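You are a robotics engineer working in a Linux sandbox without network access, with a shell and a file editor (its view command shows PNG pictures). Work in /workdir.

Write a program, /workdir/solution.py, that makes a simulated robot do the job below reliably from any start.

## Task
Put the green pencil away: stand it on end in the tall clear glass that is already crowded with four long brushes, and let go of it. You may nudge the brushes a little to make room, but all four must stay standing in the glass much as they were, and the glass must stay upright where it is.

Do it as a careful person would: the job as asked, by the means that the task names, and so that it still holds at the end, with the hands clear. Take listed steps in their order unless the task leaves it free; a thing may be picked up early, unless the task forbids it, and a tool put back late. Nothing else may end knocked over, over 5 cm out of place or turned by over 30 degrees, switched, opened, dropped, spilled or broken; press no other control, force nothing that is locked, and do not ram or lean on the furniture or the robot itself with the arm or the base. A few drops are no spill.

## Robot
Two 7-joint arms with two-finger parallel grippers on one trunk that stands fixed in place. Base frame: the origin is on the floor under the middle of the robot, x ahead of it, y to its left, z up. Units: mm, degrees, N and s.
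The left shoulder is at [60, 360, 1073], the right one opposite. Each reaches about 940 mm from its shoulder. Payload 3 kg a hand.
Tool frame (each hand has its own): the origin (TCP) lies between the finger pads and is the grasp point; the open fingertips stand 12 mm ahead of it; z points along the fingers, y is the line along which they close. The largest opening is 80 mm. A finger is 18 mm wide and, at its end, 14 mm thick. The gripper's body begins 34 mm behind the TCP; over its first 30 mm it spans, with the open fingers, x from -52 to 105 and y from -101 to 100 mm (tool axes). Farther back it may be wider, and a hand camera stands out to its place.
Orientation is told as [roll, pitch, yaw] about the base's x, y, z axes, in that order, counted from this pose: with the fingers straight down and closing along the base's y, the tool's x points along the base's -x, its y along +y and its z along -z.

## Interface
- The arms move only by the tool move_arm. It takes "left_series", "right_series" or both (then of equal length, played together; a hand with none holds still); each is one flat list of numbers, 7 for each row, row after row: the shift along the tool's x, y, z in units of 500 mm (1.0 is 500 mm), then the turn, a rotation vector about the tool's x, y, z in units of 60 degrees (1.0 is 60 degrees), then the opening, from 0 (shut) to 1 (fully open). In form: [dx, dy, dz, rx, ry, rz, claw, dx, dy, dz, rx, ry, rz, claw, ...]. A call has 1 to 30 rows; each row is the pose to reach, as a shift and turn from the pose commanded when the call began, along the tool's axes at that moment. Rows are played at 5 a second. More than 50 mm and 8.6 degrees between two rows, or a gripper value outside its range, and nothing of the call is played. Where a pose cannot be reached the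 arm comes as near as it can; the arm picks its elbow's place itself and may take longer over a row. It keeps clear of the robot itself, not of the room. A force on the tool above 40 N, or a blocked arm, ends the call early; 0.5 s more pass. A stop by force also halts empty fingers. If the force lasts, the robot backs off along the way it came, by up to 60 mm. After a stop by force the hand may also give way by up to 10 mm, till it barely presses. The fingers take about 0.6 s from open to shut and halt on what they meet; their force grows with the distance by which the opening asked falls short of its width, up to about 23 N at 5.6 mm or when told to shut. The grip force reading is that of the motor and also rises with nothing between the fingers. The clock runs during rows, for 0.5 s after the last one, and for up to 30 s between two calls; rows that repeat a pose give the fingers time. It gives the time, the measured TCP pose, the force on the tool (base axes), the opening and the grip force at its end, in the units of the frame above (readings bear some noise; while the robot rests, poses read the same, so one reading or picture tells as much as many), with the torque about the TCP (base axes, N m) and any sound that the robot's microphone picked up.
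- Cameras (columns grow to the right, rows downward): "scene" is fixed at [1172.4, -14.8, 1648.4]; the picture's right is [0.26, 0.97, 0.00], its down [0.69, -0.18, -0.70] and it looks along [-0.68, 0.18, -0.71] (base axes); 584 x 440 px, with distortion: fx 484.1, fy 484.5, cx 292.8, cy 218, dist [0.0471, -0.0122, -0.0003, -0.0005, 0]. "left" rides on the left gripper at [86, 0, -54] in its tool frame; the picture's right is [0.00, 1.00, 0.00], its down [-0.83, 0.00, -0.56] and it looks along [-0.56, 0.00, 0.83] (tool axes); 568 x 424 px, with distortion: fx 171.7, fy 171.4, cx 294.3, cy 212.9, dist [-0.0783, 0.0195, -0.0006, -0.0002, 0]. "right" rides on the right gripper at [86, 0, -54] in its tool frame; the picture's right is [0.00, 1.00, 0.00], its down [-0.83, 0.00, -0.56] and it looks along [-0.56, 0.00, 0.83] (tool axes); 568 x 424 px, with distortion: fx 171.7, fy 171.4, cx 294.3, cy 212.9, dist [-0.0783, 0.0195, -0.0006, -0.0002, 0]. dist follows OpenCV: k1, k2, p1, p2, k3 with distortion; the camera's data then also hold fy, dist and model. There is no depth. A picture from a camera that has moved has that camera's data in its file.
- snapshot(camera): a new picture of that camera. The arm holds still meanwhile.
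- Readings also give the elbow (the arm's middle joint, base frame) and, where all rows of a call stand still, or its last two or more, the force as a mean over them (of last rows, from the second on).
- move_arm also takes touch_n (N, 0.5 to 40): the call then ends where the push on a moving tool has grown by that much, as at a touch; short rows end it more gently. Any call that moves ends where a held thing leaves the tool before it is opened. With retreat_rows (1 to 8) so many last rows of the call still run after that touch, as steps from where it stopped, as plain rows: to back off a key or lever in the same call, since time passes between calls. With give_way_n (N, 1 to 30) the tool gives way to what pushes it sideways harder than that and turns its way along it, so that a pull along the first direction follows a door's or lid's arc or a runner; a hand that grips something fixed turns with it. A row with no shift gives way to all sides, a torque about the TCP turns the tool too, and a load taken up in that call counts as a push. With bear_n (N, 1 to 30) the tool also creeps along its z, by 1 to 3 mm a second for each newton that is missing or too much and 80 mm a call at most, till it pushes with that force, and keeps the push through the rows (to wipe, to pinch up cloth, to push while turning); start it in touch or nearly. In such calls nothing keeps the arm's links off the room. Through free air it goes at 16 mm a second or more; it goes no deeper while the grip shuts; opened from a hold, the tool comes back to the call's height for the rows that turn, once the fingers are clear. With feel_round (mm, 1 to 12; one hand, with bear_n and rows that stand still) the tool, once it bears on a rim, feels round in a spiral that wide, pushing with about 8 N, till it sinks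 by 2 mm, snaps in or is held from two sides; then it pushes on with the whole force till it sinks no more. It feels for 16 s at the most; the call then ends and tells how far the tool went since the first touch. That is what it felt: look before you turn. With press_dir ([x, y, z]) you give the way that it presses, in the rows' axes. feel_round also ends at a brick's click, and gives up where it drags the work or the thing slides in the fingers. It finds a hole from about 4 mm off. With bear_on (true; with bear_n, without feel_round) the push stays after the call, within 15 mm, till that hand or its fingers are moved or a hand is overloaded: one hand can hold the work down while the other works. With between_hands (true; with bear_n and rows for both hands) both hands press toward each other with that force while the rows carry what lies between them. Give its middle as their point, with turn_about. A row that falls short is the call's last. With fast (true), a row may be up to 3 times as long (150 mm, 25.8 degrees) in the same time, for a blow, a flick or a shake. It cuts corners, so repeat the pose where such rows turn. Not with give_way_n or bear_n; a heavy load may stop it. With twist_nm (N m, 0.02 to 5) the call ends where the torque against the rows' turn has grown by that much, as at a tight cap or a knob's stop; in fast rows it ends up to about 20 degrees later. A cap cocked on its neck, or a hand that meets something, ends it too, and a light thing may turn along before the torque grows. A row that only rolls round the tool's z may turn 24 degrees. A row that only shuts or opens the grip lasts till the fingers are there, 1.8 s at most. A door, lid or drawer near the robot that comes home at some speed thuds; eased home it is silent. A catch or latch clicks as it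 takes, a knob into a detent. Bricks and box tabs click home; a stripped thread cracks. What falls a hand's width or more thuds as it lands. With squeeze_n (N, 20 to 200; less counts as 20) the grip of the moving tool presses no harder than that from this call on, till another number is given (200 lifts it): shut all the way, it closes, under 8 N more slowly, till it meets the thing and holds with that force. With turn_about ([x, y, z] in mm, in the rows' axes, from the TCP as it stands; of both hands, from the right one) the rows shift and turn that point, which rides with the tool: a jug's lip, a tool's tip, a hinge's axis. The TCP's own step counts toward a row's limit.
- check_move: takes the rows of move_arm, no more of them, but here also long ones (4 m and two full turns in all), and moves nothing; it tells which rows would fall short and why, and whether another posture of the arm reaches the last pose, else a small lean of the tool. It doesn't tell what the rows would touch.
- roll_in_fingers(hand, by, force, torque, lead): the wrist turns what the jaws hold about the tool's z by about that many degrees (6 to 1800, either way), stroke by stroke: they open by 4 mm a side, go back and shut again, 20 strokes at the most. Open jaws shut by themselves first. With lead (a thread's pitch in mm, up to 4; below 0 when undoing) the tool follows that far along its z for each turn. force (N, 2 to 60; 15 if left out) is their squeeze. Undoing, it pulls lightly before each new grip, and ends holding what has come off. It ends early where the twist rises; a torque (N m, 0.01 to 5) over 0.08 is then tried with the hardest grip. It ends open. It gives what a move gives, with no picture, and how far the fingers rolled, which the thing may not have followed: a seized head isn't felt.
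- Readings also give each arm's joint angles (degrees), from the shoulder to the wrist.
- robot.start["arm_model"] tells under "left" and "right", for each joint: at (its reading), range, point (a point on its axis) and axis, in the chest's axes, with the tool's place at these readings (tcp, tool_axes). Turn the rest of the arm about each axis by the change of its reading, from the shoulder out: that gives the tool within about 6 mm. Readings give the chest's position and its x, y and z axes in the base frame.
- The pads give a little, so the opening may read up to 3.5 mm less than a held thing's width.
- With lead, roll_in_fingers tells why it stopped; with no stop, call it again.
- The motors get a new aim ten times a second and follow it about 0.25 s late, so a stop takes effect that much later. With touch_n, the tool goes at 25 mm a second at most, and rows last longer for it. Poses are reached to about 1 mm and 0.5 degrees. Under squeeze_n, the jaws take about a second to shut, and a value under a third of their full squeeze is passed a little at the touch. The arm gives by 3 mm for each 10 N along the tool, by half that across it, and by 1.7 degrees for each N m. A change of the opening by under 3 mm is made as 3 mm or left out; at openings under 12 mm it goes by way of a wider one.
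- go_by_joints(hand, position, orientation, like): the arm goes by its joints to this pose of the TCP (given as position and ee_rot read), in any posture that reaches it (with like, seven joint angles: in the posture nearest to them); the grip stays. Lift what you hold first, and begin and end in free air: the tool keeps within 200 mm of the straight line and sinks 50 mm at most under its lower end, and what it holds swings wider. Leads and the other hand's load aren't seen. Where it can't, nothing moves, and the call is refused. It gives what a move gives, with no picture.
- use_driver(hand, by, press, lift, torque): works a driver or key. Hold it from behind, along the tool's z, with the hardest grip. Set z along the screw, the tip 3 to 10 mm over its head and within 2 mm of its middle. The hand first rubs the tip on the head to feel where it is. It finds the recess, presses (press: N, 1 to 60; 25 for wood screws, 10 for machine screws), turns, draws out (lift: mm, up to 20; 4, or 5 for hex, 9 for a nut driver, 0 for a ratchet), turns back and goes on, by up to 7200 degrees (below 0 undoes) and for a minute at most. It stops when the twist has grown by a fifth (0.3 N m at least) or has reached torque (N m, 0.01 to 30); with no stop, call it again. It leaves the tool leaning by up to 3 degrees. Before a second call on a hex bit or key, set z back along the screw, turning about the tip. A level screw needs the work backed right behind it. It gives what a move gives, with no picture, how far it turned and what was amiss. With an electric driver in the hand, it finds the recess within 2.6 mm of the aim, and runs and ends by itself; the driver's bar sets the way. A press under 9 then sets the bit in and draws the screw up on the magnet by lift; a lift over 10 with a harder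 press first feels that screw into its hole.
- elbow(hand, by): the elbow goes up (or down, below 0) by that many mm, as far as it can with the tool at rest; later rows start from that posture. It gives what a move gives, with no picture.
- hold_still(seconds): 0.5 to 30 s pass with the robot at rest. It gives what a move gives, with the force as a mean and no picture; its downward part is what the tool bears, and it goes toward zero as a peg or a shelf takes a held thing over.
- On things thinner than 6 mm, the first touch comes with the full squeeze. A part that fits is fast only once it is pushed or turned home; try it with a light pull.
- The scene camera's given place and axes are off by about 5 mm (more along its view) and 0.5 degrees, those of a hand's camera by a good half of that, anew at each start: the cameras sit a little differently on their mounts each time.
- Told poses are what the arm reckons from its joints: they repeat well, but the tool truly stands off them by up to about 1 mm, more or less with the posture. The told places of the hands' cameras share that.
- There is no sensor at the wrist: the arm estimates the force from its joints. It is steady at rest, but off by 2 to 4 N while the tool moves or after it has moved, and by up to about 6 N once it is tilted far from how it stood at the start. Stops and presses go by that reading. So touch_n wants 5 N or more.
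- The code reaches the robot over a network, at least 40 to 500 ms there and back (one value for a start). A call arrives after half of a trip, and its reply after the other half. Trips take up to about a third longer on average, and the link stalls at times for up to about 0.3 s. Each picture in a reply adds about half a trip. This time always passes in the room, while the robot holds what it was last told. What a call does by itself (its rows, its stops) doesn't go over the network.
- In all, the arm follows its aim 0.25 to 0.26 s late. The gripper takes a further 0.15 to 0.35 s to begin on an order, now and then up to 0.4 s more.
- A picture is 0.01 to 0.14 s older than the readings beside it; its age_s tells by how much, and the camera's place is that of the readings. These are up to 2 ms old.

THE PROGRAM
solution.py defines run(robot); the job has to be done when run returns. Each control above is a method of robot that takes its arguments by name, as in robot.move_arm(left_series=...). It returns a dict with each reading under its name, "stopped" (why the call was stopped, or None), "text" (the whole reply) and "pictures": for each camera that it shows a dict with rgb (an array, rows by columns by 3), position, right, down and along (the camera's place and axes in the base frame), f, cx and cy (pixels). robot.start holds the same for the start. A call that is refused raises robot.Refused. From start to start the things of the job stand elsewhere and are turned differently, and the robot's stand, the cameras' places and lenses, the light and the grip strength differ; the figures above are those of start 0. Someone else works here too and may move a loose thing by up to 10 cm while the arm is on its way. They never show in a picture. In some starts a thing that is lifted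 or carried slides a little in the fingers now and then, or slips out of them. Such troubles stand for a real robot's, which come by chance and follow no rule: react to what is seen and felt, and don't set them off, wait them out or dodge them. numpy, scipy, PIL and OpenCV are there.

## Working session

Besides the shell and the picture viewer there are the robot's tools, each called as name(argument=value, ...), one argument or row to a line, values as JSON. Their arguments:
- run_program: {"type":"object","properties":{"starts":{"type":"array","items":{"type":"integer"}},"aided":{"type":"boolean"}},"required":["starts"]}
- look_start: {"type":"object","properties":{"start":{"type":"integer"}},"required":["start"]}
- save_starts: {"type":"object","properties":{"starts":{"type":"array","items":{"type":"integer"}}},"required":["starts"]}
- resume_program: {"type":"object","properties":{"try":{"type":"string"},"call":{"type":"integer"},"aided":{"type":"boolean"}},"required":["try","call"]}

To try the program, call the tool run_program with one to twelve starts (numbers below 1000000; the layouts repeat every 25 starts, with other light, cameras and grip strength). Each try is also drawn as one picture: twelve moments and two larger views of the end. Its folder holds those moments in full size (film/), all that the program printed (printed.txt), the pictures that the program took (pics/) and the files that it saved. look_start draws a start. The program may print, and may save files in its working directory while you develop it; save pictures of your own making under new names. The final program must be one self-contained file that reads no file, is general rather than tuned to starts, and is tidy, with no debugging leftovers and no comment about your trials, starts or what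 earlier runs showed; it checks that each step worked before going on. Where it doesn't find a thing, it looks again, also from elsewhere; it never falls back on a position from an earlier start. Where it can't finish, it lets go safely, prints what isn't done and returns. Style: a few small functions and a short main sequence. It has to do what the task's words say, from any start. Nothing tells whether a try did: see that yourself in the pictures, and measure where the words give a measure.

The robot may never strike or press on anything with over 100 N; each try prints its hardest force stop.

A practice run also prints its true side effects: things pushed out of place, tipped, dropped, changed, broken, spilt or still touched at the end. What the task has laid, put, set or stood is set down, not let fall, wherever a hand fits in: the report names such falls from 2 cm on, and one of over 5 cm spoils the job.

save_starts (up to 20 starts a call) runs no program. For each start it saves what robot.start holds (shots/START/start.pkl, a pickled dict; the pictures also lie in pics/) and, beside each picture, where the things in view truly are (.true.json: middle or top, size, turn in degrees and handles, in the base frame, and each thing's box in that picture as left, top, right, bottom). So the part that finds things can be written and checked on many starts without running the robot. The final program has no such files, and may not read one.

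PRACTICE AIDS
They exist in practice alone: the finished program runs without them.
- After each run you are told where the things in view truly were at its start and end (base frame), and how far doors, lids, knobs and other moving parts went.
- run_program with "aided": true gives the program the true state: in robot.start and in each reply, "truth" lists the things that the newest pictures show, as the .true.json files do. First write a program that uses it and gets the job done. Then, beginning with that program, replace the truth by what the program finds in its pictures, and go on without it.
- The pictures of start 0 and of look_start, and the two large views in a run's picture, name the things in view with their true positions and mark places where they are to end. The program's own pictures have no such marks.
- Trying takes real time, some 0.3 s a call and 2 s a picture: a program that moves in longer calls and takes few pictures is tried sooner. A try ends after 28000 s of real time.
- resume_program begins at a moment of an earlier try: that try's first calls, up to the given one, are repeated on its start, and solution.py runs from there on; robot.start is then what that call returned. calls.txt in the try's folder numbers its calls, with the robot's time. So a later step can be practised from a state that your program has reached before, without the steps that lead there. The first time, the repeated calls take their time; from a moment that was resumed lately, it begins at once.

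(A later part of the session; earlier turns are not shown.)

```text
move seat left [764.1 168.7 974.5] err [-0.4 -0.1  4.3] 0.3 stopped in row 5 (left hand): the force on the tool changed by as much as was asked; the commanded pose now li [ -1.  39.   2.  98. 102.  75.  38.] est 45 564 open 6.6 t 91.8
    in hand: centre [-74.4   0.3  12.1] dist 75.4 [772.0, 160.0, 900.0] [814.0, 986.0]
grip 14.5 0.1 None
move  left [ 764.   168.7 1011.6] err [-0.5 -0.1 -0.6] 0.3 None [ -1.  35.   3.  99. 102.  74.  40.] est 46 559 open 14.5 t 96.3
move  left [ 765.   169.1 1200.4] err [0.5 0.3 0.4] 0.2 None [ -7.  29.  10.  97. 119.  92.  44.] est 49 572 open 14.5 t 100.0
move survey left [ 766.9  206.9 1120.1] err [ 0.  -0.2  0.1] 0.5 None [ 18.  34. -10.  62.   6.  84. -55.] est -52 686 open 14.5 t 107.0
move survey left [ 745.   180.6 1119.5] err [-0.3 -0.5 -0.5] 0.1 None [ 26.  30. -16.  70.   8.  81.  -4.] est 0 670 open 14.5 t 109.9
move survey left [ 751.   147.8 1119.9] err [-0.4 -0.  -0.1] 0.3 None [ 32.  35. -24.  63.  13.  84.  46.] est 52 683 open 14.5 t 113.0
move park left [ 499.5  419.8 1149.7] err [-0.5 -0.2 -0.3] 0.1 None [ 28. -25. -31. 129. -13.  73. -32.] est -43 455 open 80.0 t 117.3

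start 7: the program ran to its end; ended at 107 s after 71 calls; force stops 0; side effects: none; picture: runs/005_start7/film.png
truly, at the start (base frame, mm): pencil middle [779.0, 29.0, 804.0], turned -61.0 degrees; tall glass middle [859.0, 238.0, 875.0], turned -94.0 degrees; art brush middle [864.0, 217.0, 926.0], turned -76.0 degrees; art brush middle [875.0, 223.0, 926.0], turned -44.0 degrees; art brush middle [881.0, 239.0, 926.0], turned 4.0 degrees; art brush middle [875.0, 250.0, 924.0], turned 1.0 degrees
truly, at the end (base frame, mm): pencil middle [845.0, 225.0, 900.0], turned 45.0 degrees; tall glass middle [859.0, 238.0, 875.0], turned -94.0 degrees; art brush middle [864.0, 217.0, 926.0], turned -75.0 degrees; art brush middle [875.0, 223.0, 926.0], turned -44.0 degrees; art brush middle [881.0, 239.0, 926.0], turned 4.0 degrees; art brush middle [875.0, 250.0, 924.0], turned 1.0 degrees
truly, parts that move: engraver emergency stop slides from 0 (shut) to 6 (open) mm: 0 at the start, 0 to 0 on the way, 0 at the end; engraver hood turns from 0 (shut) to 135 (open) degrees: -0 at the start, -0 to -0 on the way, -0 at the end; engraver park button slides from 0 (shut) to 3 (open) mm: -0 at the start, -0 to -0 on the way, -0 at the end
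.  0.  4.1] 0.1 stopped in row 4 (left hand): the force on the tool changed by as much as was asked; the commanded pose now li [ 12.  40.  13. 107.  17.  21. -63.] est -64 549 open 36.0 t 59.6
move  left [674.7  74.6 814.4] err [ 0.  -0.1 -0.1] 0.1 None [ 12.  40.  13. 107.  17.  21. -63.] est -64 549 open 36.0 t 60.5
grip 6.5 29.4 None
    in hand: centre [-64.9   0.   35.1] dist 73.8 [702.0, 7.0, 804.0] [800.0, 808.0]
move lift left [674.4  74.3 883.8] err [-0.3 -0.4 -0.6] 0.4 None [ 12.  31.  13. 109.  16.  28. -60.] est -61 543 open 6.5 t 64.7
    in hand: centre [-64.6   0.3  35.5] dist 73.7 [702.0, 7.0, 872.0] [867.0, 877.0]
move stage left [ 838.7  238.4 1199.1] err [-0.1  0.4 -0.9] 0.2 None [-16.  38.  16.  75.  95.  77.  60.] est 58 642 open 6.5 t 74.4
    in hand: centre [-63.8   1.   37.1] dist 73.8 [856.0, 195.0, 1142.0] [1065.0, 1219.0]
move hover left [ 839.   237.6 1126.9] err [ 0.2 -0.4 -0.3] 0.6 None [-7. 35.  7. 76. 72. 65. 71.] est 67 641 open 6.5 t 77.6
    in hand: centre [-63.4   0.   36.2] dist 73.0 [847.0, 228.0, 1055.0] [969.0, 1141.0]
move  left [ 838.5  238.1 1073. ] err [-0.3  0.1  0.8] 0.5 None [-6. 38.  6. 78. 75. 64. 65.] est 63 634 open 6.5 t 79.7
    in hand: centre [-63.4   0.4  36.3] dist 73.1 [847.0, 229.0, 1001.0] [915.0, 1087.0]
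move  left [838.9 237.7 982.5] err [ 0.1 -0.3  0.3] 0.4 None [-7. 45.  7. 79. 77. 61. 58.] est 57 631 open 6.5 t 82.5
    in hand: centre [-63.8   0.6  36.7] dist 73.6 [847.0, 228.0, 910.0] [824.0, 997.0]
move seat left [838.3 238.  971.8] err [-0.5 -0.   1.6] 0.1 None [-7. 46.  7. 79. 77. 61. 57.] est 57 632 open 6.5 t 84.3
    in hand: centre [-63.3   0.5  35.9] dist 72.8 [846.0, 229.0, 900.0] [814.0, 986.0]
grip 14.6 0.0 None
move  left [ 838.7  238.4 1012.2] err [-0.1  0.4 -0. ] 0.2 None [-7. 42.  7. 79. 76. 62. 60.] est 59 632 open 14.6 t 88.6
move  left [ 839.8  238.9 1200.5] err [1.  0.9 0.5] 0.2 None [-16.  38.  17.  75.  95.  77.  61.] est 58 643 open 14.6 t 92.2
move survey left [ 792.7  276.9 1119.6] err [-0.8 -0.3 -0.4] 0.2 None [  8.  39.  -2.  55.   1.  86. -53.] est -52 697 open 14.6 t 97.7
move survey left [ 790.3  248.5 1120.2] err [ 0.5 -0.1  0.2] 0.2 None [13. 39. -8. 55.  5. 86. -2.] est 0 698 open 14.6 t 100.3
move survey left [ 784.7  220.  1120. ] err [-0.1 -0.1  0. ] 0.3 None [ 19.  39. -14.  55.   9.  87.  49.] est 53 698 open 14.6 t 102.9
move park left [ 500.5  421.3 1150. ] err [0.5 1.3 0. ] 0.5 None [ 16. -22. -21. 129.  -8.  72. -37.] est -44 455 open 79.9 t 107.3

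start 8: the program ran to its end; ended at 221 s after 215 calls; force stops 0; side effects: none; picture: runs/005_start8/film.png
truly, at the start (base frame, mm): pencil middle [668.0, -166.0, 804.0], turned 131.0 degrees; tall glass middle [810.0, 282.0, 875.0], turned 36.0 degrees; art brush middle [822.0, 299.0, 926.0], turned 54.0 degrees; art brush middle [811.0, 304.0, 926.0], turned 86.0 degrees; art brush middle [795.0, 298.0, 926.0], turned 134.0 degrees; art brush middle [790.0, 286.0, 924.0], turned 131.0 degrees
truly, at the end (base frame, mm): pencil middle [828.0, 281.0, 900.0], turned -178.0 degrees; tall glass middle [810.0, 282.0, 875.0], turned 36.0 degrees; art brush middle [822.0, 299.0, 926.0], turned 54.0 degrees; art brush middle [811.0, 304.0, 926.0], turned 86.0 degrees; art brush middle [795.0, 298.0, 926.0], turned 134.0 degrees; art brush middle [790.0, 286.0, 924.0], turned 130.0 degrees; eraser middle [750.0, -299.0, 806.0], turned -90.0 degrees
truly, parts that move: engraver emergency stop slides from 0 (shut) to 6 (open) mm: 0 at the start, 0 to 0 on the way, 0 at the end; engraver hood turns from 0 (shut) to 135 (open) degrees: -0 at the start, -0 to -0 on the way, -0 at the end; engraver park button slides from 0 (shut) to 3 (open) mm: -0 at the start, -0 to -0 on the way, -0 at the end; engraver start button slides from 0 (shut) to 3 (open) mm: -0 at the start, -0 to -0 on the way, -0 at the end
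 on the tool changed by as much as was asked; the commanded pose now li [  8.  38.  10. 113.   0.  10. -18.] est -24 525 open 36.0 t 179.3
move  left [697.8 158.4 815.9] err [ 0.3 -0.3  0.3] 0.1 None [  8.  38.   9. 113.   0.  10. -18.] est -24 525 open 36.0 t 180.2
grip 6.6 35.9 None
    in hand: centre [-64.   -1.   35.9] dist 73.4 [759.0, 120.0, 804.0] [798.0, 809.0]
move lift left [698.1 159.1 884. ] err [ 0.   0.4 -0.4] 0.3 None [  6.  29.  11. 115.   2.  17. -18.] est -24 518 open 6.6 t 184.1
    in hand: centre [-63.9  -0.6  36. ] dist 73.4 [759.0, 120.0, 872.0] [867.0, 878.0]
move stage left [ 824.7  266.8 1200.5] err [-0.  -0.7  0.5] 0.5 None [ 28.  40.  -8.  71. -95.  89. -72.] est -68 654 open 6.6 t 191.8
    in hand: centre [-64.1  -0.4  35.6] dist 73.3 [839.0, 310.0, 1143.0] [1065.0, 1220.0]
move hover left [ 824.4  267.5 1126.8] err [-0.3  0.  -0.4] 0.2 None [ 20.  40.   0.  68. -71.  82. -78.] est -72 664 open 6.6 t 194.4
    in hand: centre [-64.4  -0.3  36.1] dist 73.9 [824.0, 280.0, 1054.0] [968.0, 1140.0]
move  left [ 824.7  268.2 1072. ] err [-0.   0.7 -0.2] 0.2 None [ 20.  43.  -0.  71. -72.  80. -73.] est -69 657 open 6.6 t 196.3
    in hand: centre [-64.8  -0.1  35.6] dist 74.0 [824.0, 280.0, 999.0] [913.0, 1086.0]
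move  left [824.  267.2 982.3] err [-0.7 -0.3  0.1] 0.2 None [ 21.  49.  -1.  72. -73.  77. -66.] est -64 653 open 6.6 t 198.9
    in hand: centre [-64.    0.5  35.7] dist 73.3 [824.0, 279.0, 910.0] [824.0, 996.0]
move seat left [825.1 267.  972.4] err [ 0.4 -0.5  2.2] 0.4 None [ 21.  50.  -1.  71. -72.  78. -66.] est -64 656 open 6.6 t 200.7
    in hand: centre [-64.1   0.3  35.7] dist 73.4 [825.0, 279.0, 900.0] [814.0, 986.0]
grip 14.6 0.2 None
move  left [ 825.3  267.7 1009.1] err [ 0.6  0.2 -3.1] 0.3 None [ 21.  47.  -1.  72. -72.  78. -68.] est -66 654 open 14.6 t 205.1
move  left [ 824.3  269.1 1200.7] err [-0.4  1.6  0.7] 0.4 None [ 30.  40. -12.  72. -93.  87. -72.] est -68 652 open 14.6 t 208.4
move survey left [ 787.3  313.5 1120.3] err [-0.3 -1.6  0.3] 0.6 None [ -2.  36.  10.  59.  -6.  86. -50.] est -53 691 open 14.6 t 212.1
move survey left [ 771.1  286.6 1119.6] err [ 0.9  0.5 -0.4] 0.5 None [ 4. 31.  3. 67. -2. 82.  1.] est 1 676 open 14.6 t 214.6
move survey left [ 780.7  254.2 1120.9] err [-0.6  0.   0.9] 0.2 None [10. 35. -3. 60.  2. 84. 52.] est 52 689 open 14.6 t 217.0
move park left [ 500.1  420.3 1149.3] err [ 0.1  0.3 -0.7] 0.2 None [ -1. -21.  -6. 129.  -2.  72. -41.] est -43 455 open 79.6 t 221.1

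start 9: the program ran to its end; ended at 91 s after 64 calls; force stops 0; side effects: none; picture: runs/005_start9/film.png
truly, at the start (base frame, mm): pencil middle [791.0, -58.0, 804.0], turned -89.0 degrees; tall glass middle [707.0, -29.0, 875.0], turned 51.0 degrees; art brush middle [715.0, -10.0, 926.0], turned 69.0 degrees; art brush middle [703.0, -8.0, 926.0], turned 100.0 degrees; art brush middle [688.0, -17.0, 926.0], turned 148.0 degrees; art brush middle [687.0, -30.0, 924.0], turned 145.0 degrees
truly, at the end (base frame, mm): pencil middle [704.0, -43.0, 898.0], turned 53.0 degrees; tall glass middle [707.0, -29.0, 875.0], turned 51.0 degrees; art brush middle [715.0, -10.0, 926.0], turned 69.0 degrees; art brush middle [703.0, -8.0, 926.0], turned 100.0 degrees; art brush middle [688.0, -17.0, 926.0], turned 148.0 degrees; art brush middle [687.0, -30.0, 924.0], turned 145.0 degrees
9.   58.    0.   66.   20.   66. -123.] est -124 677 open 36.1 t 49.8
move  right [ 792.8 -422.4  815.5] err [ 0.  -0.1  0. ] 0.1 None [  -9.   58.    0.   66.   20.   66. -123.] est -124 677 open 36.1 t 50.6
grip 6.5 42.2 None
    in hand: centre [-64.6  -0.   35.8] dist 73.9 [774.0, -352.0, 804.0] [800.0, 808.0]
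move lift right [ 792.7 -422.4  884.7] err [-0.2  0.1  0.3] 0.2 None [ -10.   52.    1.   67.   19.   71. -122.] est -123 676 open 6.5 t 54.3
    in hand: centre [-64.5  -0.1  35.8] dist 73.8 [774.0, -352.0, 873.0] [869.0, 877.0]
move stage right [ 720.3  -39.5 1200.5] err [-0.3 -0.4  0.5] 0.2 None [-2. 36. 16. 79. 90. 91. 67.] est 65 630 open 6.5 t 63.9
    in hand: centre [-64.8   0.5  35.8] dist 74.0 [710.0, 6.0, 1143.0] [1067.0, 1220.0]
move hover right [ 720.9  -38.9 1127.9] err [0.3 0.2 0.5] 0.3 None [ 5. 34.  9. 78. 67. 81. 72.] est 68 638 open 6.5 t 66.2
    in hand: centre [-64.8  -0.7  35.4] dist 73.9 [716.0, -28.0, 1055.0] [969.0, 1141.0]
move  right [ 720.1  -39.2 1071.8] err [-0.5 -0.1 -0.6] 0.4 None [ 7. 37.  7. 80. 69. 80. 66.] est 64 630 open 6.5 t 68.0
    in hand: centre [-64.7   0.3  35.5] dist 73.8 [716.0, -28.0, 999.0] [913.0, 1085.0]
move  right [721.6 -39.4 982.6] err [ 1.  -0.3  0.2] 0.5 None [ 7. 44.  7. 81. 69. 77. 59.] est 59 628 open 6.5 t 70.5
    in hand: centre [-64.2  -0.1  36. ] dist 73.6 [718.0, -28.0, 910.0] [823.0, 996.0]
move seat right [721.3 -39.7 972.8] err [ 0.7 -0.6  2.4] 0.3 stopped in row 5 (right hand): the force on the tool changed by as much as was asked; the commanded pose now l [ 6. 45.  7. 81. 69. 77. 59.] est 59 628 open 6.5 t 72.4
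    in hand: centre [-64.5   0.1  36. ] dist 73.9 [717.0, -28.0, 900.0] [814.0, 986.0]
grip 15.5 0.0 None
move  right [ 720.2  -39.1 1012.8] err [-0.4  0.   0.4] 0.3 None [ 6. 41.  8. 82. 69. 77. 61.] est 60 626 open 15.5 t 76.0
move  right [ 720.5  -38.7 1200.3] err [-0.1  0.4  0.3] 0.2 None [-3. 36. 17. 80. 90. 91. 67.] est 65 630 open 15.5 t 79.2
move survey right [ 670.4  -13.8 1120.1] err [ 0.2 -0.4  0.1] 0.3 None [30. 28.  0. 72. -0. 80. 53.] est 53 663 open 15.5 t 82.8
move survey right [ 671.4  -46.6 1119.2] err [ 0.   0.6 -0.8] 0.3 None [22. 25.  6. 77. -3. 78.  1.] est 0 651 open 15.5 t 85.0
move survey right [ 698.1  -68.8 1119.4] err [ 0.  -0.8 -0.6] 0.4 None [ 16.  28.  12.  72.  -6.  80. -49.] est -52 664 open 15.5 t 87.1
move park right [ 498.6 -419.7 1150.3] err [-1.4  0.3  0.3] 0.1 None [ -1. -21.  -6. 129.  -2.  72. -41.] est -43 454 open 79.8 t 90.7

start 10: the program ran to its end; ended at 174 s after 194 calls; force stops 0; side effects: none; picture: runs/005_start10/film.png
truly, at the start (base frame, mm): pencil middle [745.0, -168.0, 804.0], turned 118.0 degrees; tall glass middle [808.0, 255.0, 875.0], turned -105.0 degrees; art brush middle [809.0, 234.0, 926.0], turned -87.0 degrees; art brush middle [820.0, 237.0, 926.0], turned -56.0 degrees; art brush middle [830.0, 252.0, 926.0], turned -8.0 degrees; art brush middle [826.0, 264.0, 924.0], turned -11.0 degrees
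truly, at the end (base frame, mm): pencil middle [792.0, 245.0, 900.0], turned 40.0 degrees; tall glass middle [808.0, 255.0, 875.0], turned -105.0 degrees; art brush middle [809.0, 234.0, 926.0], turned -87.0 degrees; art brush middle [820.0, 237.0, 926.0], turned -56.0 degrees; art brush middle [830.0, 252.0, 926.0], turned -8.0 degrees; art brush middle [826.0, 264.0, 924.0], turned -11.0 degrees
truly, parts that move: engraver hood turns from 0 (shut) to 135 (open) degrees: -0 at the start, -0 to -0 on the way, -0 at the end; engraver emergency stop slides from 0 (shut) to 6 (open) mm: 0 at the start, 0 to 0 on the way, 0 at the end; engraver park button slides from 0 (shut) to 3 (open) mm: -0 at the start, -0 to -0 on the way, -0 at the end; engraver start button slides from 0 (shut) to 3 (open) mm: -0 at the start, -0 to -0 on the way, -0 at the end; right work clamp turns from 0 (shut) to 90 (open) degrees: 90 at the start, 90 to 90 on the way, 90 at the end
st 58 643 open 35.9 t 135.1
move  left [790.5 386.4 813. ] err [ 1.4  0.8 -0.3] 0.1 None [ 14.  54. -22.  79.  22.  52.  47.] est 58 645 open 35.9 t 135.8
grip 6.6 34.9 None
    in hand: centre [-72.4  -0.1   9.1] dist 73.0 [827.0, 449.0, 804.0] [800.0, 808.0]
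move lift left [789.2 385.3 881.8] err [-0.3 -0.5 -0.2] 0.5 None [ 15.  47. -23.  80.  20.  58.  48.] est 58 643 open 6.6 t 139.2
    in hand: centre [-72.7  -0.4   9.9] dist 73.4 [826.0, 448.0, 872.0] [868.0, 876.0]
move stage left [ 788.7  257.8 1200.2] err [ 0.5 -0.1  0.2] 0.2 None [-16.  42.  11.  79. 107. 104.  59.] est 59 634 open 6.6 t 146.0
    in hand: centre [-75.7   0.6   9.7] dist 76.3 [797.0, 213.0, 1139.0] [1063.0, 1216.0]
move hover left [ 788.1  256.9 1126.9] err [-0.1 -1.  -0.3] 0.4 None [-11.  38.   3.  80.  87.  91.  58.] est 57 628 open 6.6 t 148.4
    in hand: centre [-75.   -0.1  10.3] dist 75.7 [795.0, 248.0, 1052.0] [966.0, 1139.0]
move  left [ 788.1  257.7 1072.2] err [-0.1 -0.2  0. ] 0.4 None [-10.  41.   2.  81.  87.  91.  54.] est 54 626 open 6.6 t 150.0
    in hand: centre [-74.2   1.   10.7] dist 75.0 [793.0, 248.0, 998.0] [912.0, 1084.0]
move  left [788.2 258.  982.6] err [-0.   0.1  0.4] 0.2 None [-10.  50.   2.  79.  86.  90.  47.] est 49 631 open 6.6 t 152.3
    in hand: centre [-74.6   0.4  10.6] dist 75.4 [794.0, 249.0, 908.0] [822.0, 994.0]
move seat left [788.  257.9 974.5] err [-0.2  0.   4.3] 0.1 stopped in row 5 (left hand): the force on the tool changed by as much as was asked; the commanded pose now li [-10.  50.   2.  79.  86.  91.  46.] est 48 632 open 6.6 t 154.0
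    in hand: centre [-74.6   0.5  10.3] dist 75.3 [794.0, 249.0, 900.0] [814.0, 986.0]
grip 14.6 0.1 None
move  left [ 788.   258.  1012.7] err [-0.2  0.1  0.5] 0.4 None [-10.  46.   3.  81.  87.  90.  49.] est 50 627 open 14.6 t 157.4
move  left [ 788.3  257.9 1199.6] err [ 0.1  0.  -0.4] 0.3 None [-17.  42.  12.  79. 107. 104.  58.] est 59 634 open 14.6 t 160.7
move survey left [ 787.2  289.6 1119.7] err [ 0.4  0.7 -0.3] 0.3 None [ 15.  36. -15.  60.   9.  85. -56.] est -53 690 open 14.6 t 166.1
move survey left [ 768.5  259.1 1119.8] err [ 0.1 -1.5 -0.2] 0.4 None [ 22.  33. -21.  66.  12.  83.  -5.] est 0 678 open 14.6 t 168.1
move survey left [ 778.1  228.6 1120.4] err [-0.2  0.4  0.4] 0.3 None [ 26.  38. -27.  59.  16.  86.  46.] est 53 690 open 14.6 t 170.1
move park left [ 500.8  421.6 1149.8] err [ 0.8  1.6 -0.2] 0.7 None [ 29. -25. -32. 128. -13.  73. -32.] est -44 455 open 79.6 t 173.6

start 11: the program ran to its end; ended at 100 s after 73 calls; force stops 0; side effects: none; picture: runs/005_start11/film.png
truly, at the start (base frame, mm): pencil middle [774.0, -62.0, 804.0], turned 50.0 degrees; tall glass middle [697.0, 195.0, 875.0], turned -106.0 degrees; art brush middle [698.0, 174.0, 926.0], turned -88.0 degrees; art brush middle [709.0, 177.0, 926.0], turned -56.0 degrees; art brush middle [719.0, 192.0, 926.0], turned -8.0 degrees; art brush middle [715.0, 204.0, 924.0], turned -11.0 degrees
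truly, at the end (base frame, mm): pencil middle [688.0, 204.0, 897.0], turned -86.0 degrees; tall glass middle [697.0, 195.0, 875.0], turned -106.0 degrees; art brush middle [698.0, 174.0, 926.0], turned -88.0 degrees; art brush middle [709.0, 177.0, 926.0], turned -56.0 degrees; art brush middle [719.0, 192.0, 926.0], turned -8.0 degrees; art brush middle [715.0, 204.0, 924.0], turned -12.0 degrees; eraser middle [750.0, -298.0, 806.0], turned -90.0 degrees
truly, parts that move: engraver emergency stop slides from 0 (shut) to 6 (open) mm: 0 at the start, 0 to 0 on the way, 0 at the end
 [ 38.  60.  -2.  63. -22.  57.  98.] est 101 683 open 36.0 t 59.3
move  left [706.7 -65.2 816.3] err [0. 0. 0.] 0.0 None [ 38.  60.  -2.  63. -22.  57.  98.] est 101 683 open 36.0 t 60.1
grip 6.5 36.9 None
    in hand: centre [-64.1   0.4  36.6] dist 73.8 [754.0, -10.0, 804.0] [799.0, 809.0]
move lift left [705.8 -64.3 884.8] err [-0.3  0.8  0.4] 0.1 None [ 39.  54.  -2.  65. -21.  62.  97.] est 99 678 open 6.5 t 63.9
    in hand: centre [-63.9   0.8  37. ] dist 73.8 [753.0, -9.0, 872.0] [867.0, 877.0]
move stage left [ 676.9  199.7 1199.9] err [-0.1 -0.5 -0.1] 0.3 None [ -8.  15.   4. 109.  97.  94.  52.] est 55 519 open 6.5 t 71.1
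    in hand: centre [-63.3   0.3  40.8] dist 75.3 [686.0, 150.0, 1144.0] [1069.0, 1218.0]
move hover left [ 676.8  200.2 1126.9] err [-0.2 -0.  -0.3] 0.4 None [ -3.  12.   3. 109.  75.  74.  58.] est 60 518 open 6.5 t 73.5
    in hand: centre [-63.8   0.3  40.7] dist 75.7 [683.0, 185.0, 1053.0] [967.0, 1139.0]
move  left [ 676.7  200.  1071.7] err [-0.3 -0.2 -0.5] 0.2 None [ -3.  16.   3. 111.  76.  72.  52.] est 56 508 open 6.5 t 75.2
    in hand: centre [-63.5   0.6  40.8] dist 75.5 [683.0, 185.0, 998.0] [912.0, 1084.0]
move  left [677.2 200.2 982.9] err [ 0.2 -0.   0.7] 0.4 None [ -3.  24.   4. 112.  79.  69.  43.] est 50 505 open 6.5 t 77.6
    in hand: centre [-63.7   0.7  40.9] dist 75.7 [684.0, 185.0, 909.0] [823.0, 995.0]
move seat left [677.9 200.3 973.6] err [0.9 0.1 3.4] 0.6 stopped in row 5 (left hand): the force on the tool changed by as much as was asked; the commanded pose now li [ -3.  25.   3. 111.  79.  69.  42.] est 50 508 open 6.5 t 79.4
    in hand: centre [-63.6   0.6  40.2] dist 75.2 [684.0, 186.0, 900.0] [814.0, 986.0]
grip 15.4 0.0 None
move  left [ 677.1  200.3 1012.1] err [ 0.1  0.1 -0.1] 0.3 None [ -3.  21.   3. 112.  78.  70.  46.] est 52 505 open 15.4 t 83.0
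move  left [ 675.7  200.8 1200.7] err [-1.3  0.6  0.7] 0.6 None [ -9.  14.   4. 109.  98.  94.  52.] est 55 517 open 15.4 t 86.2
move survey left [ 679.8  231.3 1120.2] err [0.  0.2 0.2] 0.4 None [  7.  14.   6.  94.  -1.  73. -52.] est -53 602 open 15.4 t 91.6
move survey left [ 657.7  204.8 1119.5] err [-0.6 -0.2 -0.5] 0.3 None [12. 11.  3. 98. -1. 72.  1.] est 0 587 open 15.4 t 93.8
move survey left [ 664.6  171.6 1119.7] err [ 0.2 -0.2 -0.3] 0.3 None [17. 14.  1. 93. -0. 73. 53.] est 53 602 open 15.4 t 96.0
move park left [ 499.2  420.1 1149.2] err [-0.8  0.1 -0.8] 0.2 None [  7. -21. -13. 129.  -5.  72. -39.] est -43 455 open 79.6 t 99.6
```

```bash
cd /workdir && ls -la . dev runs | head -80 && cat dev/aided2.py
```

```text
.:
total 48
drwxr-xr-x  7 agent agent  4096 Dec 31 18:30 .
drwxr-xr-x 22 root  root   4096 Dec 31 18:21 ..
drwxr-xr-x  2 agent agent  4096 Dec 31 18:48 dev
drwxr-xr-x  2 agent agent  4096 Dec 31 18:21 pics
drwxr-xr-x 20 agent agent  4096 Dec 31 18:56 runs
drwxr-xr-x 17 agent agent  4096 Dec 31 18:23 shots
-rw-r--r--  1 agent agent 17591 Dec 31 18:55 solution.py
drwxr-xr-x  3 agent agent  4096 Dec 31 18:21 start0

dev:
total 56
drwxr-xr-x 2 agent agent  4096 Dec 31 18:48 .
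drwxr-xr-x 7 agent agent  4096 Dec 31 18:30 ..
-rw-r--r-- 1 agent agent 10932 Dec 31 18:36 aided1.py
-rw-r--r-- 1 agent agent 17591 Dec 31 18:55 aided2.py
-rw-r--r-- 1 agent agent  1569 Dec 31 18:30 base.py
-rw-r--r-- 1 agent agent  5144 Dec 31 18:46 geo.py
-rw-r--r-- 1 agent agent  1756 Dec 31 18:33 vis.py

runs:
total 80
drwxr-xr-x 20 agent agent 4096 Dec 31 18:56 .
drwxr-xr-x  7 agent agent 4096 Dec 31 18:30 ..
drwxr-xr-x  4 agent agent 4096 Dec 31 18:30 002_start3
drwxr-xr-x  4 agent agent 4096 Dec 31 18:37 003_start0
drwxr-xr-x  4 agent agent 4096 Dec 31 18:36 003_start1
drwxr-xr-x  4 agent agent 4096 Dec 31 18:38 003_start13
drwxr-xr-x  4 agent agent 4096 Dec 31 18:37 003_start14
drwxr-xr-x  4 agent agent 4096 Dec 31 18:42 004_start0
drwxr-xr-x  4 agent agent 4096 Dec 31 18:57 005_start0
drwxr-xr-x  4 agent agent 4096 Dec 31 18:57 005_start1
drwxr-xr-x  4 agent agent 4096 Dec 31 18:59 005_start10
drwxr-xr-x  4 agent agent 4096 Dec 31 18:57 005_start11
drwxr-xr-x  4 agent agent 4096 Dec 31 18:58 005_start2
drwxr-xr-x  4 agent agent 4096 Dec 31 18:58 005_start3
drwxr-xr-x  4 agent agent 4096 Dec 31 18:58 005_start4
drwxr-xr-x  4 agent agent 4096 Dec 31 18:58 005_start5
drwxr-xr-x  4 agent agent 4096 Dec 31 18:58 005_start6
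drwxr-xr-x  4 agent agent 4096 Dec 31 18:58 005_start7
drwxr-xr-x  4 agent agent 4096 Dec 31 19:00 005_start8
drwxr-xr-x  4 agent agent 4096 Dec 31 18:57 005_start9
from collections import namedtuple
from itertools import product

import cv2
import numpy as np
from scipy.spatial.transform import Rotation

UP = np.array([0., 0., 1.])
FINGERS_DOWN = np.diag([-1., 1., -1.])
SIDE = {'left': 1, 'right': -1}
BENCH = 800.
FLOOR, RIM, TIPS = BENCH + 13.5, BENCH + 150, BENCH + 240
LENGTH, HOLD = 172., 13.
HAND = np.array([[[-9, -21, -8], [9, 21, 12]], [[-10, -25, -14], [10, 25, -8]], [[-10, -29, -20], [10, 29, -14]],
                 [[-11, -33, -34], [11, 33, -20]], [[-22, -102, -50], [22, 102, -34]],
                 [[-32, -104, -100], [32, 104, -50]], [[-53, -20, -82], [-30, 20, -42]], [[72, -17, -82], [110, 17, -45]],
                 [[30, -8, -100], [72, 8, -66]], [[-50, -100, -135], [50, 100, -100]], [[-55, -55, -270], [55, 55, -135]]], float)

Pose = namedtuple('Pose', 'p R')
Pencil = namedtuple('Pencil', 'end along')
Glass = namedtuple('Glass', 'centre brushes')
Placing = namedtuple('Placing', 'cost hand slant pose info')

def unit(v): return np.asarray(v, float) / np.linalg.norm(v)
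def level(deg): return np.array([np.cos(np.radians(deg)), np.sin(np.radians(deg)), 0.])
def heading(v): return np.degrees(np.arctan2(v[1], v[0]))
def wrap(deg): return (deg + 180) % 360 - 180
def shoulder(hand): return np.array([60., 360. * SIDE[hand], 1073.])
def turn(v): return Rotation.from_rotvec(v, degrees=True).as_matrix()
def raised(pose, mm): return Pose(pose.p + mm * UP, pose.R)

def grip_pose(point, along, toward, slant, camera=-1):
    c, s = np.cos(np.radians(slant)), np.sin(np.radians(slant))
    x, z = camera * (c * along - s * toward), c * toward + s * along
    return Pose(point - (12 * c + 9 * s - 4) * toward, np.c_[x, np.cross(z, x), z])

def wrist_turn(hand, pose):
    x, y, _ = (shoulder(hand) + 450 * UP - pose.p) @ pose.R
    return wrap(SIDE[hand] * heading((x, y)) + 45) - 45

def chart(hand, pose):
    z = pose.R[:, 2]
    swing = np.cross(-UP, z)
    swing *= np.degrees(np.arccos(np.clip(-z[2], -1, 1))) / max(np.linalg.norm(swing), 1e-9)
    near = heading(pose.p - shoulder(hand)) + SIDE[hand] * wrist_turn(hand, pose)
    return np.r_[pose.p, swing[:2], near + wrap(heading(-(turn(-swing) @ pose.R)[:, 0]) - near)]

def unchart(c): return Pose(c[:3], turn([c[3], c[4], 0]) @ turn(c[5] * UP) @ FINGERS_DOWN)

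def stretch(hand, pose):
    x, y, z = (shoulder(hand) - pose.p) @ pose.R
    return np.hypot(z + 207, np.hypot(x, y) - 88)

def hand_gap(pose, points):
    q = ((points - pose.p) @ pose.R)[:, None]
    return np.linalg.norm(np.maximum(np.maximum(HAND[:, 0] - q, q - HAND[:, 1]), 0), axis=2).min()

def pencil_gap(pencil, points):
    s = np.clip((points - pencil.end) @ pencil.along, 0, LENGTH)
    return np.linalg.norm(points - pencil.end - s[:, None] * pencil.along, axis=1).min() - 4

def true_pencil(truth):
    for t in truth:
        if t['name'] == 'pencil':
            return Pencil(np.array(t['centre']) - 86 * level(t['yaw']), level(t['yaw']))

def true_glass(truth):
    t = [t for t in truth if t['name'] == 'tall glass'][0]
    c = np.array([*t['centre'][:2], 0.]); pts = []
    for (r0, a0), (r1, a1) in [((14, 18), (31, 17)), ((14, 50), (31, 47)), ((15, 100), (30, 96)), ((10, 200), (39, 116))]:
        pts.append([c + r0 * level(a0 + t['yaw']) + FLOOR * UP, c + r1 * level(a1 + t['yaw']) + TIPS * UP])
    return Glass(c, np.array(pts))

def brush_points(glass, start=0., n=24):
    return np.concatenate([foot + np.linspace(start, 1, n)[:, None] * (tip - foot) for foot, tip in glass.brushes])

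CLEAR = 1120.
Plan = namedtuple('Plan', 'hand grip route')

def between(hand, poses, mm, deg):
    out = []
    for a, b in zip(poses, poses[1:]):
        a, b = chart(hand, a), chart(hand, b)
        n = int(max(np.linalg.norm((b - a)[:3]) / mm, np.linalg.norm((b - a)[3:]) / deg)) + 1
        out += [unchart(a + (b - a) * (k + 1) / n) for k in range(n)]
    return out

def aloft(hand, pose, z=CLEAR):
    p = np.array([*pose.p[:2], z])
    while stretch(hand, Pose(p, pose.R)) > 700:
        p = p + 5 * level(heading(shoulder(hand) - p))
    return Pose(p, pose.R)

def in_tool(pose, pencil): return Pencil((pencil.end - pose.p) @ pose.R, pencil.along @ pose.R)
def in_room(pose, pencil): return Pencil(pose.p + pose.R @ pencil.end, pose.R @ pencil.along)

def arm_gap(hand, pose, points):
    knuckle = pose.p - 207 * pose.R[:, 2]
    back = unit(shoulder(hand) + 250 * UP - knuckle)
    wrist = knuckle + 88 * unit(back - pose.R[:, 2] * (back @ pose.R[:, 2]))
    hub = wrist + 72 * SIDE[hand] * unit(np.cross(back, pose.R[:, 2]))
    return min(pencil_gap(Pencil(start, back), points) for start in (wrist, hub)) - 60

def path_gap(hand, poses, glass, held=None):
    wall = [glass.centre + 30 * level(a) + z * UP for a in range(0, 360, 30) for z in np.linspace(BENCH, RIM, 8)]
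    points = np.r_[wall, brush_points(glass, .65, 6)]
    gap = 100
    for pose in poses[:1] + between(hand, poses, 20, 8):
        gap = min(gap, hand_gap(pose, points), arm_gap(hand, pose, points))
        if held:
            pencil = in_room(pose, held)
            gap = min(gap, pencil_gap(pencil, points), 3 * (pencil.end[2] + LENGTH * pencil.along[2] - BENCH))
    return gap

def placings(glass):
    tops = brush_points(glass, .65, 9)
    swept = np.concatenate([tops] + [glass.brushes[:, 1] - drop * UP for drop in range(10, 120, 10)])
    found = []
    for side, (low, out) in product(range(0, 360, 15), ((8, 11), (8, 18), (2, 19), (0, 22))):
        foot = glass.centre + low * level(side) + FLOOR * UP
        along = unit((low - out) * level(side) + (FLOOR - RIM) * UP)
        pencil = Pencil(foot - LENGTH * along, along)
        room = pencil_gap(pencil, brush_points(glass)) - 3
        if room < 3: continue
        for way, slant in product(range(0, 360, 6), (0, 10, 20)):
            toward = unit(level(way) - along * (level(way) @ along))
            pose = grip_pose(pencil.end + HOLD * along, along, toward, slant)
            gap = hand_gap(pose, swept) - 4
            for hand in SIDE:
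                far = max(stretch(hand, pose), stretch(hand, raised(pose, 160)))
                bend = abs(wrap(way - heading(pose.p - shoulder(hand))))
                if far < 712 and bend > 25 and gap > -3:
                    cost = -min(gap, 14) - min(room, 8) + max(0, far - 670) / 6 + max(0, 55 - bend) / 5 + out / 8 - slant / 20
                    found.append(Placing(cost, hand, slant, pose, dict(way=way, side=side, out=out, low=low, gap=round(gap), room=round(room), far=round(far), bend=round(bend))))
    found.sort(key=lambda p: p.cost)
    best = {}
    for p in found:
        if p.cost < found[0].cost + 3: best.setdefault((p.hand, p.slant, p.info['way'] // 12), p)
    return list(best.values())

def handy(hand, pose, limit=708):
    return max(stretch(hand, pose), stretch(hand, raised(pose, 70))) < limit and -195 < wrist_turn(hand, pose) < 105

def approach(hand, grip): return [aloft(hand, grip), raised(grip, 70), grip]

def direct_plans(pencil, glass, options):
    for placing in options:
        hand = placing.hand
        grip = grip_pose(pencil.end + HOLD * pencil.along, pencil.along, -UP, placing.slant)
        if not handy(hand, grip) or path_gap(hand, approach(hand, grip), glass) < 20: continue
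        hover = raised(placing.pose, 155)
        stage = aloft(hand, Pose(hover.p, hover.R @ turn([0, 30, 0])), 1200)
        yield Plan(hand, grip, [raised(grip, 70), aloft(hand, grip), stage, aloft(hand, hover, 1215), hover, placing.pose]), placing

def relay_plans(pencil, glass, options, room):
    grips = []
    for hand, way, s, slant, skew in product(SIDE, (1, -1), (86, 55, 25), (0, 12, 24), (0, 25, -25, 50, -50)):
        point = pencil.end + (86 + way * (s - 86)) * pencil.along
        grip = grip_pose(point, way * turn(skew * UP) @ pencil.along, -UP, slant)
        if handy(hand, grip, 712):
            lying = Pencil(point + turn(skew * UP) @ (pencil.end - point), turn(skew * UP) @ pencil.along)
            gap = path_gap(hand, approach(hand, grip), glass)
            if gap > 5:
                cost = (86 - s) / 6 + slant / 4 + abs(skew) + max(0, stretch(hand, grip) - 685) + 2 * max(0, 35 - gap) + 10 * (hand != options[0].hand)
                grips.append((cost, hand, grip, in_tool(grip, lying), (s, way, slant, skew, round(gap))))
    lies = []
    for x, y, a in product(range(625, 851, 25), range(-400, 501, 50), range(0, 360, 15)):
        lie = Pencil(np.array([x, y, BENCH + 4]) - 86 * level(a), level(a))
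        grip = grip_pose(lie.end + HOLD * lie.along, lie.along, -UP, options[0].slant)
        hand = options[0].hand
        space = min(room(lie.end + s * lie.along) for s in (-20, 30, 86, 130, 172))
        if space > 30 and handy(hand, grip, 690) and -170 < wrist_turn(hand, grip) < 80 and pencil_gap(lie, glass.centre[None] + BENCH * UP) > 110:
            lies.append((np.linalg.norm(chart(hand, grip)[:2] - options[0].pose.p[:2]) / 10 + abs(chart(hand, grip)[5] - chart(hand, options[0].pose)[5]) / 10 - min(space, 80) / 2, lie))
    for _, hand, grip, held, info in sorted(grips, key=lambda g: g[0])[:6]:
        ranked = []
        for cost, lie in lies:
            R = turn(wrap(heading(lie.along) - heading(grip.R @ held.along)) * UP) @ grip.R
            lay = Pose(lie.end - R @ held.end, R)
            if handy(hand, lay, 700):
                ranked.append((cost + np.linalg.norm(lay.p - grip.p) / 20 + abs(chart(hand, lay)[5] - chart(hand, grip)[5]) / 20, lay, lie))
        ranked = [r for r in sorted(ranked, key=lambda r: r[0])[:15]]
        for high in (False, True):
            for _, lay, lie in ranked:
                via = [raised(grip, 70), aloft(hand, grip), aloft(hand, lay), raised(lay, 70)] if high else []
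                route = [raised(grip, 30), *via, raised(lay, 30)]
                if path_gap(hand, route[1:] if high else route, glass, held) > 15 and path_gap(hand, approach(hand, lay), glass) > 25 and next(direct_plans(lie, glass, options), None):
                    yield Plan(hand, grip, route + [lay]), (info, high, lie)

class Mishap(Exception): pass

class Rig:
    def __init__(s, robot):
        s.robot, s.now, s.claw = robot, robot.start, {'left': 1., 'right': 1.}
        s.truth = robot.start['truth']; s.seen = None
    def pose(s, h):
        return Pose(np.array(s.now[h + '_position'], float), Rotation.from_euler('xyz', s.now[h + '_ee_rot'], degrees=True).as_matrix() @ FINGERS_DOWN)
    def series(s, h, path):
        p0, R0 = s.pose(h)
        return {h + '_series': [float(v) for p, R in path for v in (*(p - p0) @ R0 / 500, *Rotation.from_matrix(R0.T @ R).as_rotvec(degrees=True) / 60, s.claw[h])]}
    def reaches(s, h, poses):
        path = between(h, [s.pose(h), *poses], 300, 45)
        t = s.robot.check_move(**s.series(h, path))['text']
        print('   check', len(path), t[:200])
        return 'every row is in reach' in t
    def move(s, h, *poses, mm=35, deg=6, name='', **kw):
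        path = between(h, [s.pose(h), *poses], mm, deg)
        for k in range(0, len(path), 24):
            s.now = s.robot.move_arm(**s.series(h, path[k:k + 24]), **kw)
            if s.now['stopped']: break
        p, R = s.pose(h)
        print('move', name, h, p, 'err', (p - poses[-1][0]).round(1), round(np.degrees(Rotation.from_matrix(R.T @ poses[-1][1]).magnitude()), 1), s.now['stopped'] and s.now['stopped'][:110], np.round(s.now[h + '_joint angles']), 'est', round(wrist_turn(h, s.pose(h))), round(stretch(h, s.pose(h))), 'open', s.now[h + '_opening'], 't', s.now['t'])
        s.log(h)
        if s.now['stopped'] and not kw: raise Mishap(s.now['stopped'])
    def grip(s, h, mm):
        s.claw[h] = mm / 80
        s.now = s.robot.move_arm(**s.series(h, [s.pose(h)] * 4))
        print('grip', s.now[h + '_opening'], s.now[h + '_finger_force'], s.now['stopped']); s.log(h)
    def look(s, cam, name=''):
        r = s.robot.snapshot(camera=cam); s.truth = r['truth']
        LOG.append(dict(name=name, cam=cam, pic=r['pictures'][cam], truth=r['truth'], pose=tuple(s.pose(cam)) if cam in SIDE else None, t=s.now['t'], opening=s.now.get(cam + '_opening')))
        return r['pictures'][cam]
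    def log(s, h):
        extra = [l for l in s.now['text'].split('\n') if l.split(':')[0].split('_')[0].split(' ')[0] not in ('t', 'left', 'right', 'chest', 'stopped')]
        if extra: print('    TEXT', extra)
        things = s.now.get('truth', [])
        t = [t for t in things if t['name'] == 'pencil']
        state = [(x['centre'][:2]) for x in things if x['name'] in ('tall glass', 'art brush')]
        if len(state) == 5:
            if s.seen is not None and np.abs(np.array(state) - s.seen).max() > 1.5: print('    GLASS CHANGED', s.seen.tolist(), state)
            s.seen = np.array(state)
        if t and s.claw[h] == 0:
            t = t[0]; pose = s.pose(h); c = (np.array(t['centre']) - pose.p) @ pose.R
            print('    in hand: centre', c.round(1), 'dist', np.hypot(c[0], c[2]).round(1), t['centre'], t['foot_top_z'])
LOG = []

def park(rig, h):
    rig.claw[h] = 1.
    rig.move(h, aloft(h, rig.pose(h), max(CLEAR, rig.pose(h).p[2])), Pose(np.array([500., 420 * SIDE[h], 1150]), turn(-35 * SIDE[h] * UP) @ FINGERS_DOWN), mm=45, deg=8, name='park')

def survey(rig, name):
    centre = true_glass(rig.truth).centre
    h = min(SIDE, key=lambda h: np.linalg.norm(centre - shoulder(h)))
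    for swing in (-50, 0, 50):
        way = heading(centre - shoulder(h)) + swing
        rig.move(h, aloft(h, Pose(centre - 40 * level(way), turn(way * UP) @ FINGERS_DOWN)), mm=45, deg=8, name='survey')
        rig.look(h, name)
    return h

def pick(rig, plan, pencil):
    h, grip = plan.hand, plan.grip
    rig.claw[h] = 36 / 80
    rig.move(h, aloft(h, grip), mm=45, deg=8, name='aloft'); rig.look(h, 'aloft')
    check(rig, pencil)
    rig.move(h, raised(grip, 70), name='pre'); rig.look(h, 'pre')
    check(rig, pencil)
    rig.move(h, raised(grip, 6), mm=20)
    rig.move(h, raised(grip, -5), mm=3, touch_n=5, name='touch')
    rig.move(h, raised(rig.pose(h), 1))
    rig.grip(h, 0); rig.look(h, 'gripped')
    if rig.now[h + '_opening'] < 4: raise Mishap('missed')

def check(rig, pencil):
    now = true_pencil(rig.truth)
    if now and np.linalg.norm(now.end - pencil.end) > 4:
        print('PENCIL MOVED', pencil, now); raise Mishap('moved')

def run(robot):
    import pickle
    np.set_printoptions(suppress=True, precision=1, linewidth=200)
    rig = Rig(robot)
    try:
        for h in SIDE: park(rig, h)
        for c in ('left', 'right', 'scene'): rig.look(c, 'park')
        last = survey(rig, 'survey')
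        for attempt in range(7):
            rig.look('scene', 'scene')
            glass, pencil = true_glass(rig.truth), true_pencil(rig.truth)
            if pencil is None:
                rig.look(last, 'extra'); pencil = true_pencil(rig.truth)
            print('PENCIL', pencil, 'GLASS', glass.centre)
            if pencil is None or not 790 < pencil.end[2] < 850: break
            options = placings(glass)
            def other_away(h):
                nonlocal last
                if last != h: park(rig, last)
                last = h
                return True
            plan, info = next(((p, i) for p, i in direct_plans(pencil, glass, options) if other_away(p.hand) and rig.reaches(p.hand, approach(p.hand, p.grip) + p.route)), (None, None))
            try:
                if plan:
                    h = plan.hand
                    print('DIRECT', h, info.slant, info.info, len(plan.route))
                    pick(rig, plan, pencil)
                    rig.move(h, plan.route[0], mm=15, name='lift'); rig.look(h, 'lifted')
                    *via, stage, top, hover, seat = plan.route[1:]
                    rig.move(h, *via, stage, name='stage'); rig.look(h, 'stage')
                    rig.move(h, top, hover, name='hover'); rig.look(h, 'hover')
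                    rig.move(h, raised(seat, 100), mm=12); rig.look(h, 'entered')
                    rig.move(h, raised(seat, 10), mm=12)
                    rig.move(h, raised(seat, -2), mm=3, touch_n=5, name='seat'); rig.look('scene', 'seat')
                    rig.grip(h, 15)
                    rig.move(h, raised(seat, 40), mm=8); rig.move(h, hover, top, stage)
                    last = survey(rig, 'final') if other_away(min(SIDE, key=lambda h: np.linalg.norm(glass.centre - shoulder(h)))) else None
                    break
                plan, info = next((p, i) for p, i in relay_plans(pencil, glass, options, lambda p: p[0] - EDGE(glass, pencil)) if other_away(p.hand) and rig.reaches(p.hand, approach(p.hand, p.grip) + p.route))
                h = plan.hand
                print('RELAY', h, info)
                pick(rig, plan, pencil)
                rig.move(h, plan.route[0], mm=15, name='lift')
                rig.move(h, *plan.route[1:-1], name='carry'); rig.look(h, 'carried')
                rig.move(h, raised(plan.route[-1], 6), mm=12)
                rig.move(h, raised(plan.route[-1], -4), mm=3, touch_n=5, name='lay')
                rig.move(h, raised(rig.pose(h), 1))
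                rig.grip(h, 25)
                rig.move(h, *approach(h, plan.route[-1])[1::-1])
            except Mishap as why:
                print('MISHAP', why)
                rig.grip(h, 25)
                rig.move(h, raised(rig.pose(h), 30), aloft(h, rig.pose(h), max(CLEAR, rig.pose(h).p[2] + 30)))
        park(rig, last)
    finally:
        pickle.dump(LOG, open('log.pkl', 'wb'))

def EDGE(glass, pencil): return min(660, glass.centre[0] - 40, pencil.end[0] - 20, (pencil.end + LENGTH * pencil.along)[0] - 20)
```

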